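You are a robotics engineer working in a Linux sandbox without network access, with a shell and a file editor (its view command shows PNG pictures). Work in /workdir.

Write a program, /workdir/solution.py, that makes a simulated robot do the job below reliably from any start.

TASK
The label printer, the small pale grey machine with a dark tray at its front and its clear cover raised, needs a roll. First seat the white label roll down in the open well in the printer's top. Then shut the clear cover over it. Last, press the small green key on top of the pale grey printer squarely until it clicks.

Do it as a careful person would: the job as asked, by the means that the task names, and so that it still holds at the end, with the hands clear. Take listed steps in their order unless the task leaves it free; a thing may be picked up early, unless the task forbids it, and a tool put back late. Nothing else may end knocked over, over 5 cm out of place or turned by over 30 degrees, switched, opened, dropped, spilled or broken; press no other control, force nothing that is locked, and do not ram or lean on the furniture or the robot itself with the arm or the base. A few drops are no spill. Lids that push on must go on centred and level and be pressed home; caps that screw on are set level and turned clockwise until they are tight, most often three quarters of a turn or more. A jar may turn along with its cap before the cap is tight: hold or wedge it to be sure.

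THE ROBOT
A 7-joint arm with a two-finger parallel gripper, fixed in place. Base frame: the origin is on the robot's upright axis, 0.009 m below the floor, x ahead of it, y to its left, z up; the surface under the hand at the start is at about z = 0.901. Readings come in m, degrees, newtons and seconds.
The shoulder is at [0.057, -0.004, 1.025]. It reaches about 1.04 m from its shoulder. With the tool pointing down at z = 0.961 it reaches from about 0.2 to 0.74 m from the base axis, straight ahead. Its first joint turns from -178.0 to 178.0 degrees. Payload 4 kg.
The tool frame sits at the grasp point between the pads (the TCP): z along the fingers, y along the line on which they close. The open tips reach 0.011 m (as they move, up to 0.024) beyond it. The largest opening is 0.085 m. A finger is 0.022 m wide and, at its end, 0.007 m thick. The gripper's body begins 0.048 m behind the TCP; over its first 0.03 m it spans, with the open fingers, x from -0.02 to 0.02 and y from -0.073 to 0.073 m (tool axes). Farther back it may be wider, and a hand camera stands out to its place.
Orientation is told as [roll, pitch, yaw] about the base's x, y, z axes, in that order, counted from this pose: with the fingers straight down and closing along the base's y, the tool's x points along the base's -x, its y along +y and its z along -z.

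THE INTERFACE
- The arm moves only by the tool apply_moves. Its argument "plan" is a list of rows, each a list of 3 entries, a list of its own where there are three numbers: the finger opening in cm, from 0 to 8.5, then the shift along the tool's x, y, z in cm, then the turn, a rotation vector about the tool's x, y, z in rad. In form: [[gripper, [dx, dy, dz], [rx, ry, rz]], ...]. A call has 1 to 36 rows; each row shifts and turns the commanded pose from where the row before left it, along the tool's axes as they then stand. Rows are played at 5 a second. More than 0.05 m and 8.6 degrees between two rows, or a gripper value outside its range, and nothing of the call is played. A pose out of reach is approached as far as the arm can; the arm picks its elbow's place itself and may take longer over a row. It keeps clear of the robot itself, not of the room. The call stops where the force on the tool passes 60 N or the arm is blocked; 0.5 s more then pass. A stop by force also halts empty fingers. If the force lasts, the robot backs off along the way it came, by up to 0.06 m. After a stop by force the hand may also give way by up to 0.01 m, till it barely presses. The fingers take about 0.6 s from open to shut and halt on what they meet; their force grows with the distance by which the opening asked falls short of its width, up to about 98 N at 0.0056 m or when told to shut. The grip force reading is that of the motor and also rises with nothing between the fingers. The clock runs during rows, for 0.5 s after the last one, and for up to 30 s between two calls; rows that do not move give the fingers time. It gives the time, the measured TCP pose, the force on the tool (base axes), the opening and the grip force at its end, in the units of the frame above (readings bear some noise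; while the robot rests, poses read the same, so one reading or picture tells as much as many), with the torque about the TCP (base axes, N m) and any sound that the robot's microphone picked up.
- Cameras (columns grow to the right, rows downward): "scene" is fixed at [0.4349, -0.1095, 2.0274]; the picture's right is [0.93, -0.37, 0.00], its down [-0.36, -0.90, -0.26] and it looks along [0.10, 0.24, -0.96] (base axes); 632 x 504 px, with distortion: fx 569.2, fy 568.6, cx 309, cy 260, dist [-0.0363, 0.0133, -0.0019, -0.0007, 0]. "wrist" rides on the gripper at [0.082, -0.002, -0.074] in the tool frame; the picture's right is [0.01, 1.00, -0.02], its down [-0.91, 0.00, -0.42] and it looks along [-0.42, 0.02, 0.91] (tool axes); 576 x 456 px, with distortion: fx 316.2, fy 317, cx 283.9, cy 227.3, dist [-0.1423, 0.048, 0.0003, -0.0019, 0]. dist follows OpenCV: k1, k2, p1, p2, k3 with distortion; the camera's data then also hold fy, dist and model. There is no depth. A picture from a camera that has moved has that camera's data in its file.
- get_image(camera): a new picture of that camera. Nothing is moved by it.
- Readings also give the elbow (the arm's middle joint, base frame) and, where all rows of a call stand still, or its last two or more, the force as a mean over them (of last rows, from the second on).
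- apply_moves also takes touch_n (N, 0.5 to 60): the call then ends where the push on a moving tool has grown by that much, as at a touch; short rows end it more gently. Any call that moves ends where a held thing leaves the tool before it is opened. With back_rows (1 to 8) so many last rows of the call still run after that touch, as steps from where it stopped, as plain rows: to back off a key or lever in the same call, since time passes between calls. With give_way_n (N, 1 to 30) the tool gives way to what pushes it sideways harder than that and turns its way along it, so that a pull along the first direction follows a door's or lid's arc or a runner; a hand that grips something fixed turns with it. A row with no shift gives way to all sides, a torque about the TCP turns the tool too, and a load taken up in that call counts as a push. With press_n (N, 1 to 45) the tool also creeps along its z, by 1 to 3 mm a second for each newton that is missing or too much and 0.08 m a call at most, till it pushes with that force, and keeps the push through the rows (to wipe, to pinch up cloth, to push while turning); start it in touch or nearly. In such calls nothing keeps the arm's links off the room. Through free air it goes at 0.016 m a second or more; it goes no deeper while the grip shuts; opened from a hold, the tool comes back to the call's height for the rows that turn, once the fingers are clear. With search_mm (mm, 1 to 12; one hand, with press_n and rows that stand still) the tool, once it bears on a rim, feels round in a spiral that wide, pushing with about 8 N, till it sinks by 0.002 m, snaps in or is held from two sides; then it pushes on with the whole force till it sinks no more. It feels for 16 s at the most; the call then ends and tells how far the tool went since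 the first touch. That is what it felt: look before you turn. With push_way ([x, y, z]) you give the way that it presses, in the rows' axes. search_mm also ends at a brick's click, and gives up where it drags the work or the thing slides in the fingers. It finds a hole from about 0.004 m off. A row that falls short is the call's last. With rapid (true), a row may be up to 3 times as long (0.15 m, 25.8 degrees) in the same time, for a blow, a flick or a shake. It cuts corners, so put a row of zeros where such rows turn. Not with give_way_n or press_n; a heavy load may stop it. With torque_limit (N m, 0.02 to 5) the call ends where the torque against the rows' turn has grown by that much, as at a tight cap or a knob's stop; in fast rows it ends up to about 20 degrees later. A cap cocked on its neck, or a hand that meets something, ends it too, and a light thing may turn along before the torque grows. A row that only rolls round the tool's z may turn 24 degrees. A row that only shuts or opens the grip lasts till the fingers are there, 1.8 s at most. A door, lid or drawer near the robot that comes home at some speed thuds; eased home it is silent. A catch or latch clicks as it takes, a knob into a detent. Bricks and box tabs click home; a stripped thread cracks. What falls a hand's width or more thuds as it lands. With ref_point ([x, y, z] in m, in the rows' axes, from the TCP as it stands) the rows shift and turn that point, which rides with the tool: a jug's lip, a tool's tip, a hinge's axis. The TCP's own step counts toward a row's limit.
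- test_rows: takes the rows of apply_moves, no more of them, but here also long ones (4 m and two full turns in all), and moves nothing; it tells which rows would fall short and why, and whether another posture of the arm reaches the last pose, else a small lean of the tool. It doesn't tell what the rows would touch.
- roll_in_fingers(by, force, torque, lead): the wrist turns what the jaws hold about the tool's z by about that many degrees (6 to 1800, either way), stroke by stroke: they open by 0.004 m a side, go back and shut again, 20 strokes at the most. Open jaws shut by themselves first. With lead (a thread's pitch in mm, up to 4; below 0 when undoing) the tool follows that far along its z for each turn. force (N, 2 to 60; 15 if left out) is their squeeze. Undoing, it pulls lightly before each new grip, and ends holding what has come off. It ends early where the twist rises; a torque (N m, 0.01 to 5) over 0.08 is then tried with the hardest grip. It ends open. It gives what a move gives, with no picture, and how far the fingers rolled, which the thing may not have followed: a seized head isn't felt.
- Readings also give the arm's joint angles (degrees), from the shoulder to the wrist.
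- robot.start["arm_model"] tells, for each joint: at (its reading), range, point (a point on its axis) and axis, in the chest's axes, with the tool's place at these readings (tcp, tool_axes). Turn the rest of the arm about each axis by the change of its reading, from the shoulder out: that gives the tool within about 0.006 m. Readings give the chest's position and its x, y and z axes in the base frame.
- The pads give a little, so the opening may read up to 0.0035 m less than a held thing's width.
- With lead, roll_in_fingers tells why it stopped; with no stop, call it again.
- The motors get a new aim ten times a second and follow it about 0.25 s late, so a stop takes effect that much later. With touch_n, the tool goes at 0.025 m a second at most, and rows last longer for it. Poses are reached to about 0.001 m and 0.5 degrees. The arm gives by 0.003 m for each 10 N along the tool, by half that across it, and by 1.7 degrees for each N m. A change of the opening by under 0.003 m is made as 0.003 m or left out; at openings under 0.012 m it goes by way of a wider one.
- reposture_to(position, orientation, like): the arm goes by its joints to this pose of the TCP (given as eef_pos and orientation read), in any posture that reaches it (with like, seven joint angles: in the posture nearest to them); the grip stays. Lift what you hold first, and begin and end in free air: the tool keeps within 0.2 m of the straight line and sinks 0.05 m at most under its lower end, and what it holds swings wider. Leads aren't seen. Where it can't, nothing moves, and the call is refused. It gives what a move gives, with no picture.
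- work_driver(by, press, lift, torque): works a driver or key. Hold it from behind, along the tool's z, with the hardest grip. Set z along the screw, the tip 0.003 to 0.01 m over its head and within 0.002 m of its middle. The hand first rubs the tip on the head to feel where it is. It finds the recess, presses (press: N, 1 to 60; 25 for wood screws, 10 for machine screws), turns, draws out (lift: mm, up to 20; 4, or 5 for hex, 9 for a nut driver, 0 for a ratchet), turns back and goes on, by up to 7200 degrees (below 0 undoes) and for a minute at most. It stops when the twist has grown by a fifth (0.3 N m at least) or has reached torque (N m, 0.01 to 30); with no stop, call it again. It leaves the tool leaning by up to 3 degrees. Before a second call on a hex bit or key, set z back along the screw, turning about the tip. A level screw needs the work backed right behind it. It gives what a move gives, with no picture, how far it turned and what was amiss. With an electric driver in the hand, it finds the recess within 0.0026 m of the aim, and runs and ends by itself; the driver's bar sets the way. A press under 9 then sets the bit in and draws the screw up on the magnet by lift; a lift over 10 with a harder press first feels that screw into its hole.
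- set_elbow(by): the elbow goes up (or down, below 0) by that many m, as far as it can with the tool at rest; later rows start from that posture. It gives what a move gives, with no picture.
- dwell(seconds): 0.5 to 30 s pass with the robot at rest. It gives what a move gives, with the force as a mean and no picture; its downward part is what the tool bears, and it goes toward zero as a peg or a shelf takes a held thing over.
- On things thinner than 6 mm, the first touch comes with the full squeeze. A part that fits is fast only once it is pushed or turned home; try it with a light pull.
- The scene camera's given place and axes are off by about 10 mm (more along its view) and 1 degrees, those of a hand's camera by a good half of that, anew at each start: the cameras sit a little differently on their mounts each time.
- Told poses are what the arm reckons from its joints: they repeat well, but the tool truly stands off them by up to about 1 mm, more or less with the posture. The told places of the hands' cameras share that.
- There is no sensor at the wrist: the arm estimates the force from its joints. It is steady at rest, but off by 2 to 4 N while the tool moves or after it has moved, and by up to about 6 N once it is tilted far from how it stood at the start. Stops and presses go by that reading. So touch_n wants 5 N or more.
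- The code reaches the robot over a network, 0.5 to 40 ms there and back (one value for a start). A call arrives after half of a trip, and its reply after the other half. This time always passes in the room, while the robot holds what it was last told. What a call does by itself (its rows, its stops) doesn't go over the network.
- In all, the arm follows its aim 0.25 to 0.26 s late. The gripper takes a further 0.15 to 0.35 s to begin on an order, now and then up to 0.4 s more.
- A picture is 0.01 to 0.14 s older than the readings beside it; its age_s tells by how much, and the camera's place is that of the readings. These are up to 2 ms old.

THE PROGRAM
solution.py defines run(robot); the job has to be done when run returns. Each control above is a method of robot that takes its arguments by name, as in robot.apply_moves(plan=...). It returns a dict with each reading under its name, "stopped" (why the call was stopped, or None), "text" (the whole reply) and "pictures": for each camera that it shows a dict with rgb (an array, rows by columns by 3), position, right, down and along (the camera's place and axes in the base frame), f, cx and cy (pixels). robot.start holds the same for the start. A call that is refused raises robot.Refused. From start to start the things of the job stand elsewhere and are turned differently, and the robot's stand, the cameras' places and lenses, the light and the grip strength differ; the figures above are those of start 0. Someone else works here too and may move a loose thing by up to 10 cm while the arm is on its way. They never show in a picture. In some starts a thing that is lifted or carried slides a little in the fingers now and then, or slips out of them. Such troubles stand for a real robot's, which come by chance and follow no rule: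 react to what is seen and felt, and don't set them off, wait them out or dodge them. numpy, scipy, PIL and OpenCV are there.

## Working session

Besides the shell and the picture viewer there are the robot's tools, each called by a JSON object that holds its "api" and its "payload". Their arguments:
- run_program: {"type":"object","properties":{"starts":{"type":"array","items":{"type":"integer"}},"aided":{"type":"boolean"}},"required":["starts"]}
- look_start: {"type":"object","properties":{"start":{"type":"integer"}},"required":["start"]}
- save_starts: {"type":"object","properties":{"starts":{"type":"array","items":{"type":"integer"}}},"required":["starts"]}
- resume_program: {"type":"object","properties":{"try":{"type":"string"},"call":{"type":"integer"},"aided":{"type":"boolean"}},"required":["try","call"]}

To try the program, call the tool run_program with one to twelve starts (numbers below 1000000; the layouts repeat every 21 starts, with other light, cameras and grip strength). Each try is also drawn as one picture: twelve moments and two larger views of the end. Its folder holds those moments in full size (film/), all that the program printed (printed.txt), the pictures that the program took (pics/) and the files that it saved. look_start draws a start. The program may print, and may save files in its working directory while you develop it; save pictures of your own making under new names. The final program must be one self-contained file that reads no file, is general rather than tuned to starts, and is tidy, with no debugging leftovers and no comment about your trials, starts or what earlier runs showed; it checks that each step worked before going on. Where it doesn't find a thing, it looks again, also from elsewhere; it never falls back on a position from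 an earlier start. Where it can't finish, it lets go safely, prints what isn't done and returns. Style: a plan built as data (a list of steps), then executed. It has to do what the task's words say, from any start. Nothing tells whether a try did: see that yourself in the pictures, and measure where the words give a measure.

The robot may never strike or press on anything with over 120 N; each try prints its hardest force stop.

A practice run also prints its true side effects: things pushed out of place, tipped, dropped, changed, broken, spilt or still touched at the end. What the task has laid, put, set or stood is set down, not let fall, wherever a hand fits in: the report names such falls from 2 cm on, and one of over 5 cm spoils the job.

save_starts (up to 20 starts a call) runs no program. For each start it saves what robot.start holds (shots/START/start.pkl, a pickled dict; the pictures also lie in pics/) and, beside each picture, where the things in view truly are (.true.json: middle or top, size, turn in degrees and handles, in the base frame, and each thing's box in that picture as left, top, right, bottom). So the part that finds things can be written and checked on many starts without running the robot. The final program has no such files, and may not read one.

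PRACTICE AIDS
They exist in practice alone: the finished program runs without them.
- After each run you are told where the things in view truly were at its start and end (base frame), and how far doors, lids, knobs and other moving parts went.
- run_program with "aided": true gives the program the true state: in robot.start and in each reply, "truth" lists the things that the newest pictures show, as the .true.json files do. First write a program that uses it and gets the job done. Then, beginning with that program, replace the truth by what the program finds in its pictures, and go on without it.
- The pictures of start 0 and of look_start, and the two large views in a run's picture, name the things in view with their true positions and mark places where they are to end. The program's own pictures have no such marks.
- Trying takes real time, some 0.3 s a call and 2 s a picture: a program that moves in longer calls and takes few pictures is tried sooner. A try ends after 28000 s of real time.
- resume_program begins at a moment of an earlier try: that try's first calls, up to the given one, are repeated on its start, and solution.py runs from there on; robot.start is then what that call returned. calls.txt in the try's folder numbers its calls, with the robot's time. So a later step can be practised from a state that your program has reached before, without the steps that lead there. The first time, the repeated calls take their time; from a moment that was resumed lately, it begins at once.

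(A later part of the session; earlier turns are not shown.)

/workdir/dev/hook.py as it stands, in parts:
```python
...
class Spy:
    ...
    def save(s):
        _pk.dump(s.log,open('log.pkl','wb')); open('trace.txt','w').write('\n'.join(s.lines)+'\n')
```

View /workdir/dev/m5022.png

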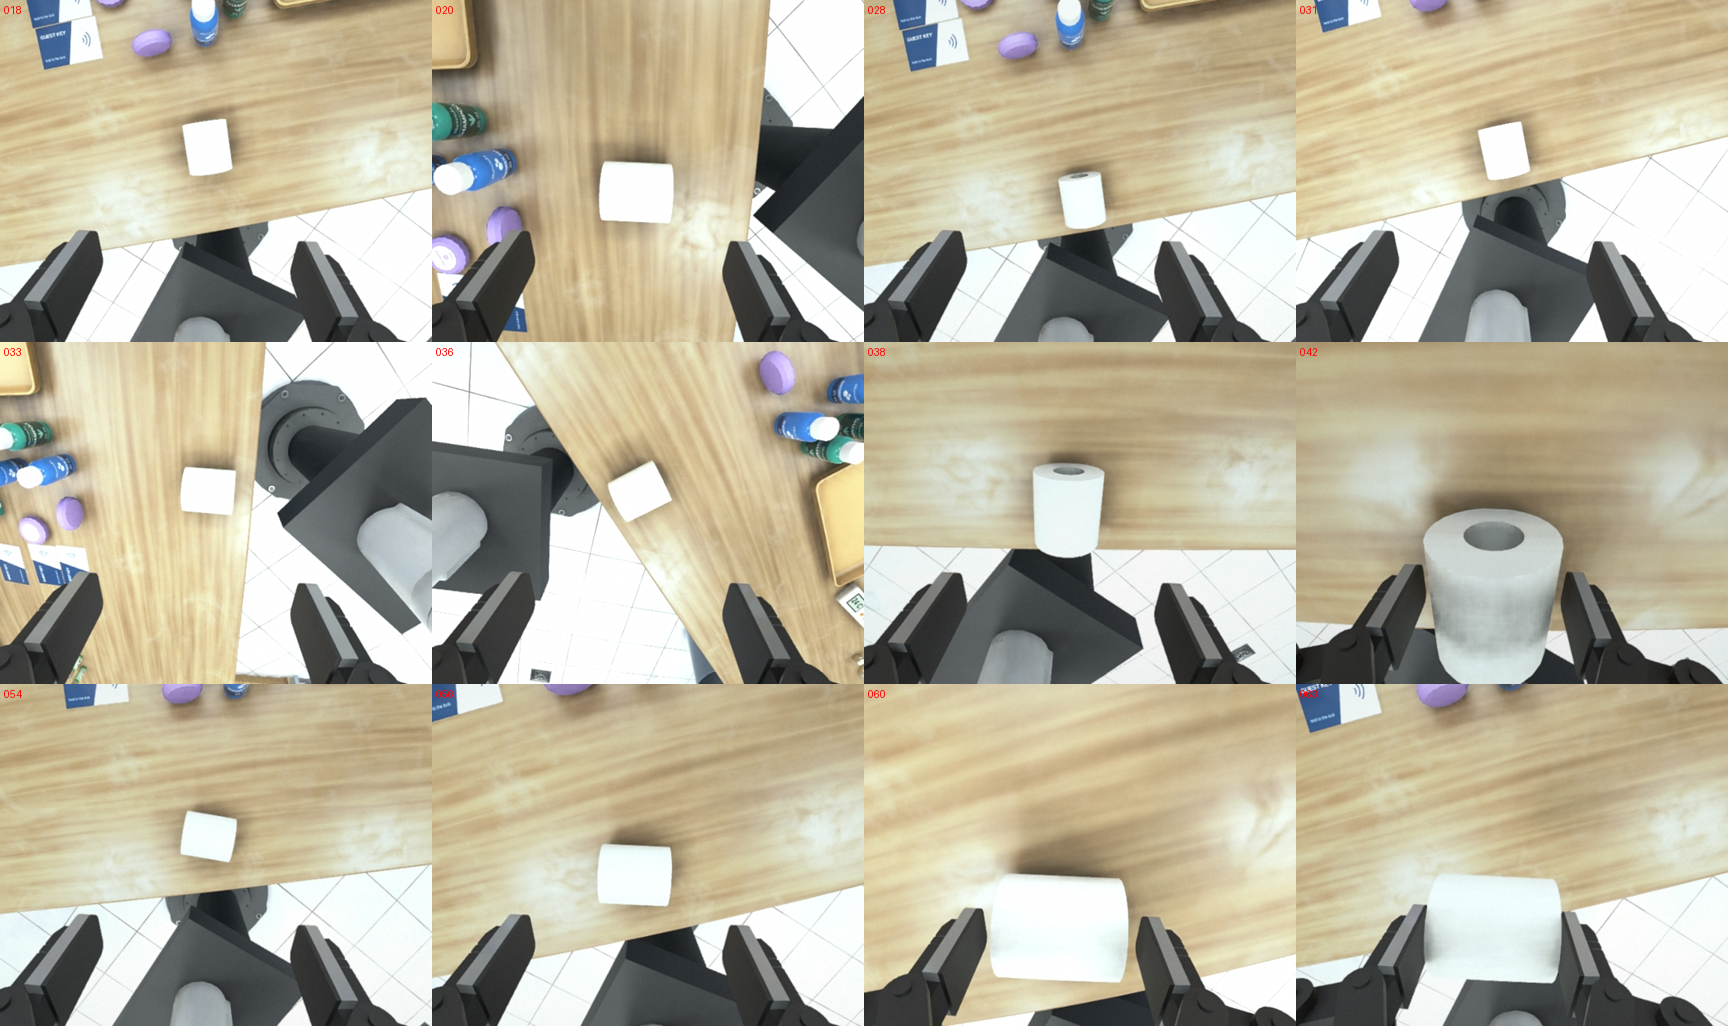

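```bash
cd /workdir && python3 -c "
from PIL import Image, ImageDraw
import glob
W,H=432,342
im=Image.new('RGB',(W*4,H*3))
for i,s in enumerate(range(5019,5031)):
    a=Image.open(f'runs/019_start{s}/film.png').convert('RGB')
    a=a.crop((690,600,1230,1000)).resize((W,H))
    ImageDraw.Draw(a).text((4,4),str(s),fill=(255,0,0))
    im.paste(a,((i%4)*W,(i//4)*H))
im.save('dev/ends019.png')
"; md5sum solution.py; grep -nE "open\(|imwrite|\.save\(|pickle|truth|debug|TODO|trial" solution.py; grep -n "#" solution.py | cut -c1-140; sed -n '/^PLAN/,$p' solution.py; cat runs/018_start50*/printed.txt runs/019_start50*/printed.txt | sort | uniq -c
```

```text
fa7b4863d4c04081b247aef34bd18456  solution.py
22:# ---------------------------------------------------------------- geometry
57:# ---------------------------------------------------------------- the hand
82:# ---------------------------------------------------------------- pictures
199:# ---------------------------------------------------------------- the printer
200:# Its shape at scale 1, from the middle of the well's rim: x toward the hinge, y to the left, z up.
370:# ---------------------------------------------------------------- the roll
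526:# ---------------------------------------------------------------- the arm
681:# ---------------------------------------------------------------- the job
687:# Viewpoints around the printer: distance, heading off the printer's own, lean, spin.
708:    # ---- looking
739:    # ---- finding the printer
784:    # ---- finding the roll
829:    # ---- taking the roll
970:    # ---- at the printer
1080:    # ---- after a mishap
1100:# ---------------------------------------------------------------- the plan
PLAN = [
    Step("find the printer", Job.find_printer, 3, False),
    FIND_ROLL,
    Step("free the roll's ends", Job.free_roll_ends, 1, True),
    Step("pick up the roll", Job.pick_up_roll, 1, True),
    Step("seat the roll in the well", Job.seat_roll, 4, True),
    Step("shut the cover", Job.shut_cover, 3, False),
    Step("press the green key", Job.press_key, 3, False),
    Step("take the hand away", Job.withdraw, 2, False),
]
FRESH_STARTS = 8


def attempt(name, action, job):
    """Carry out an action; give what went wrong, or None."""
    try:
        action(job)
    except Exception as trouble:
        print(f"Could not {name}: {trouble}")
        return trouble
    return None


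def run(robot):
    """Work through the plan. A failed step is tried again; if the roll is lost, the work resumes at finding it."""
    job = Job(robot)
    index = failures = fresh_starts = 0
    while index < len(PLAN):
        step = PLAN[index]
        trouble = None if step.on_roll and job.seated else attempt(step.name, step.action, job)
        if trouble is None:
            index, failures = index + 1, 0
            continue
        attempt("back off", Job.back_off, job)
        failures += 1
        if failures < step.tries and not isinstance(trouble, RollLost):
            continue
        attempt("let go", Job.give_up, job)
        if not step.on_roll or step is FIND_ROLL or fresh_starts == FRESH_STARTS:
            print("Not done: " + "; ".join(rest.name for rest in PLAN[index:]))
            return
        index, failures, fresh_starts = PLAN.index(FIND_ROLL), 0, fresh_starts + 1
    print("Done: the roll is seated, the cover is shut and the key has clicked.")
      1 Could not free the roll's ends: the roll has slipped out of the fingers
      1 Could not pick up the roll: the hand met something on its way down
      2 Could not pick up the roll: the roll has slipped out of the fingers
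      3 Could not pick up the roll: the roll is no longer where it was seen
     24 Done: the roll is seated, the cover is shut and the key has clicked.
```

View /workdir/dev/ends019.png

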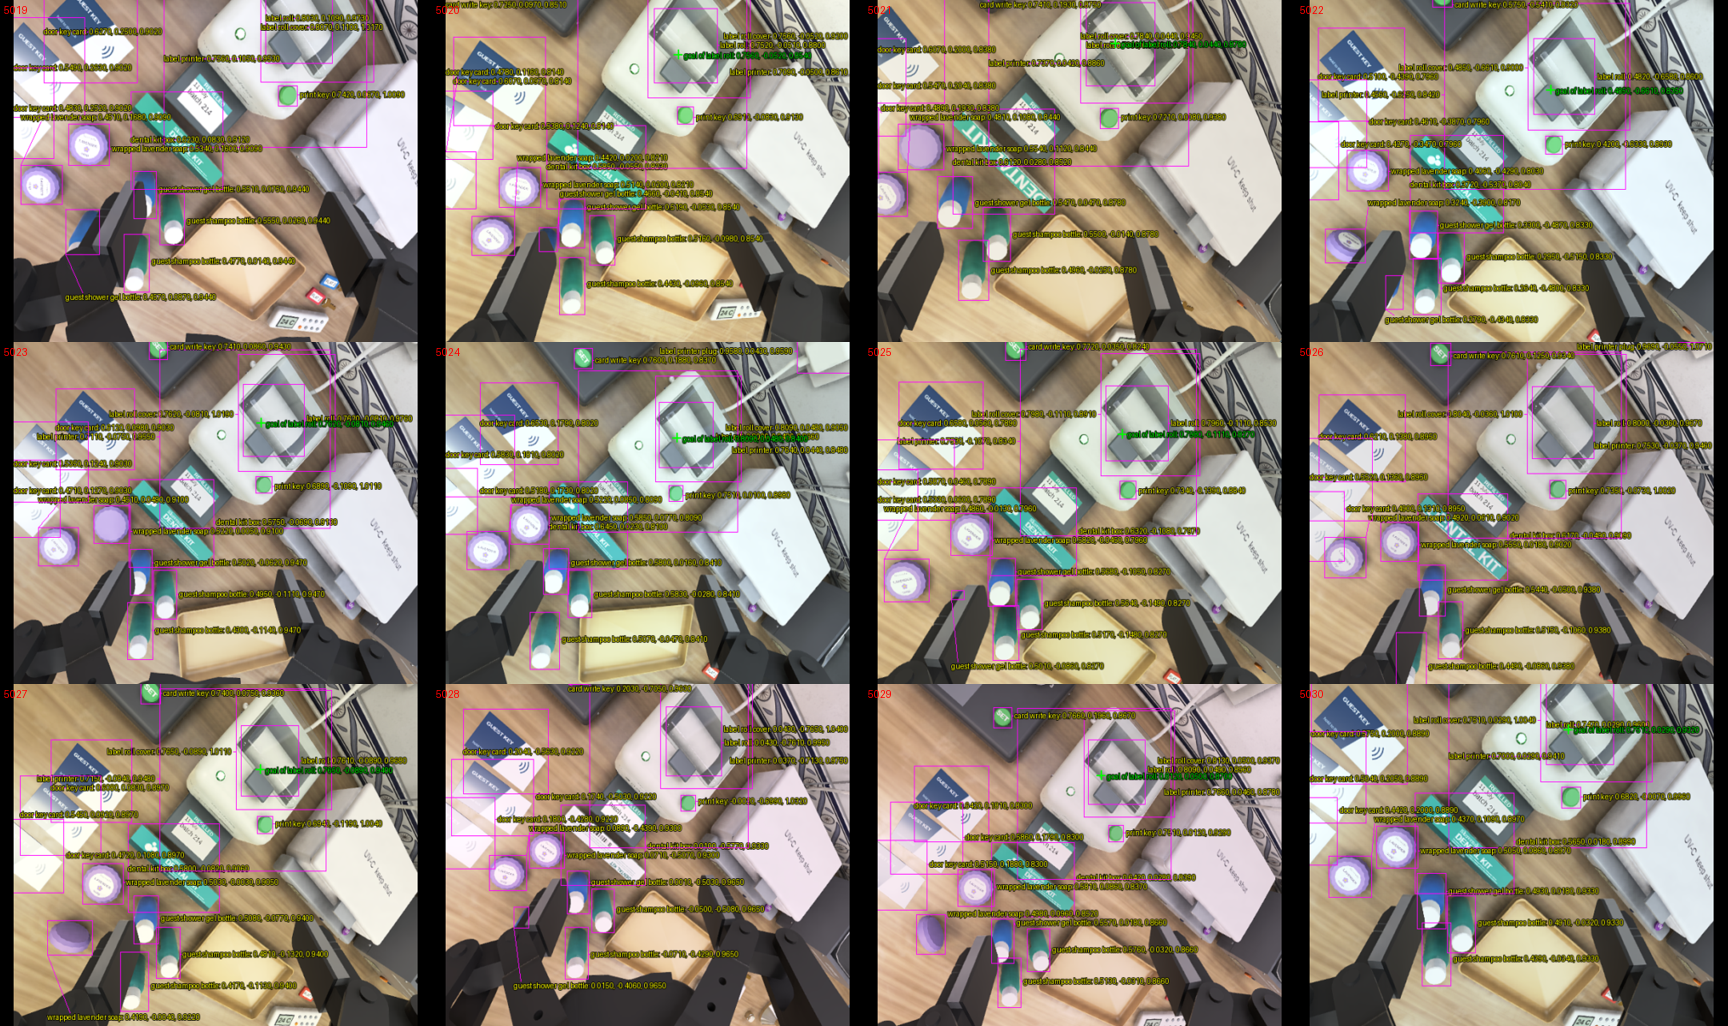

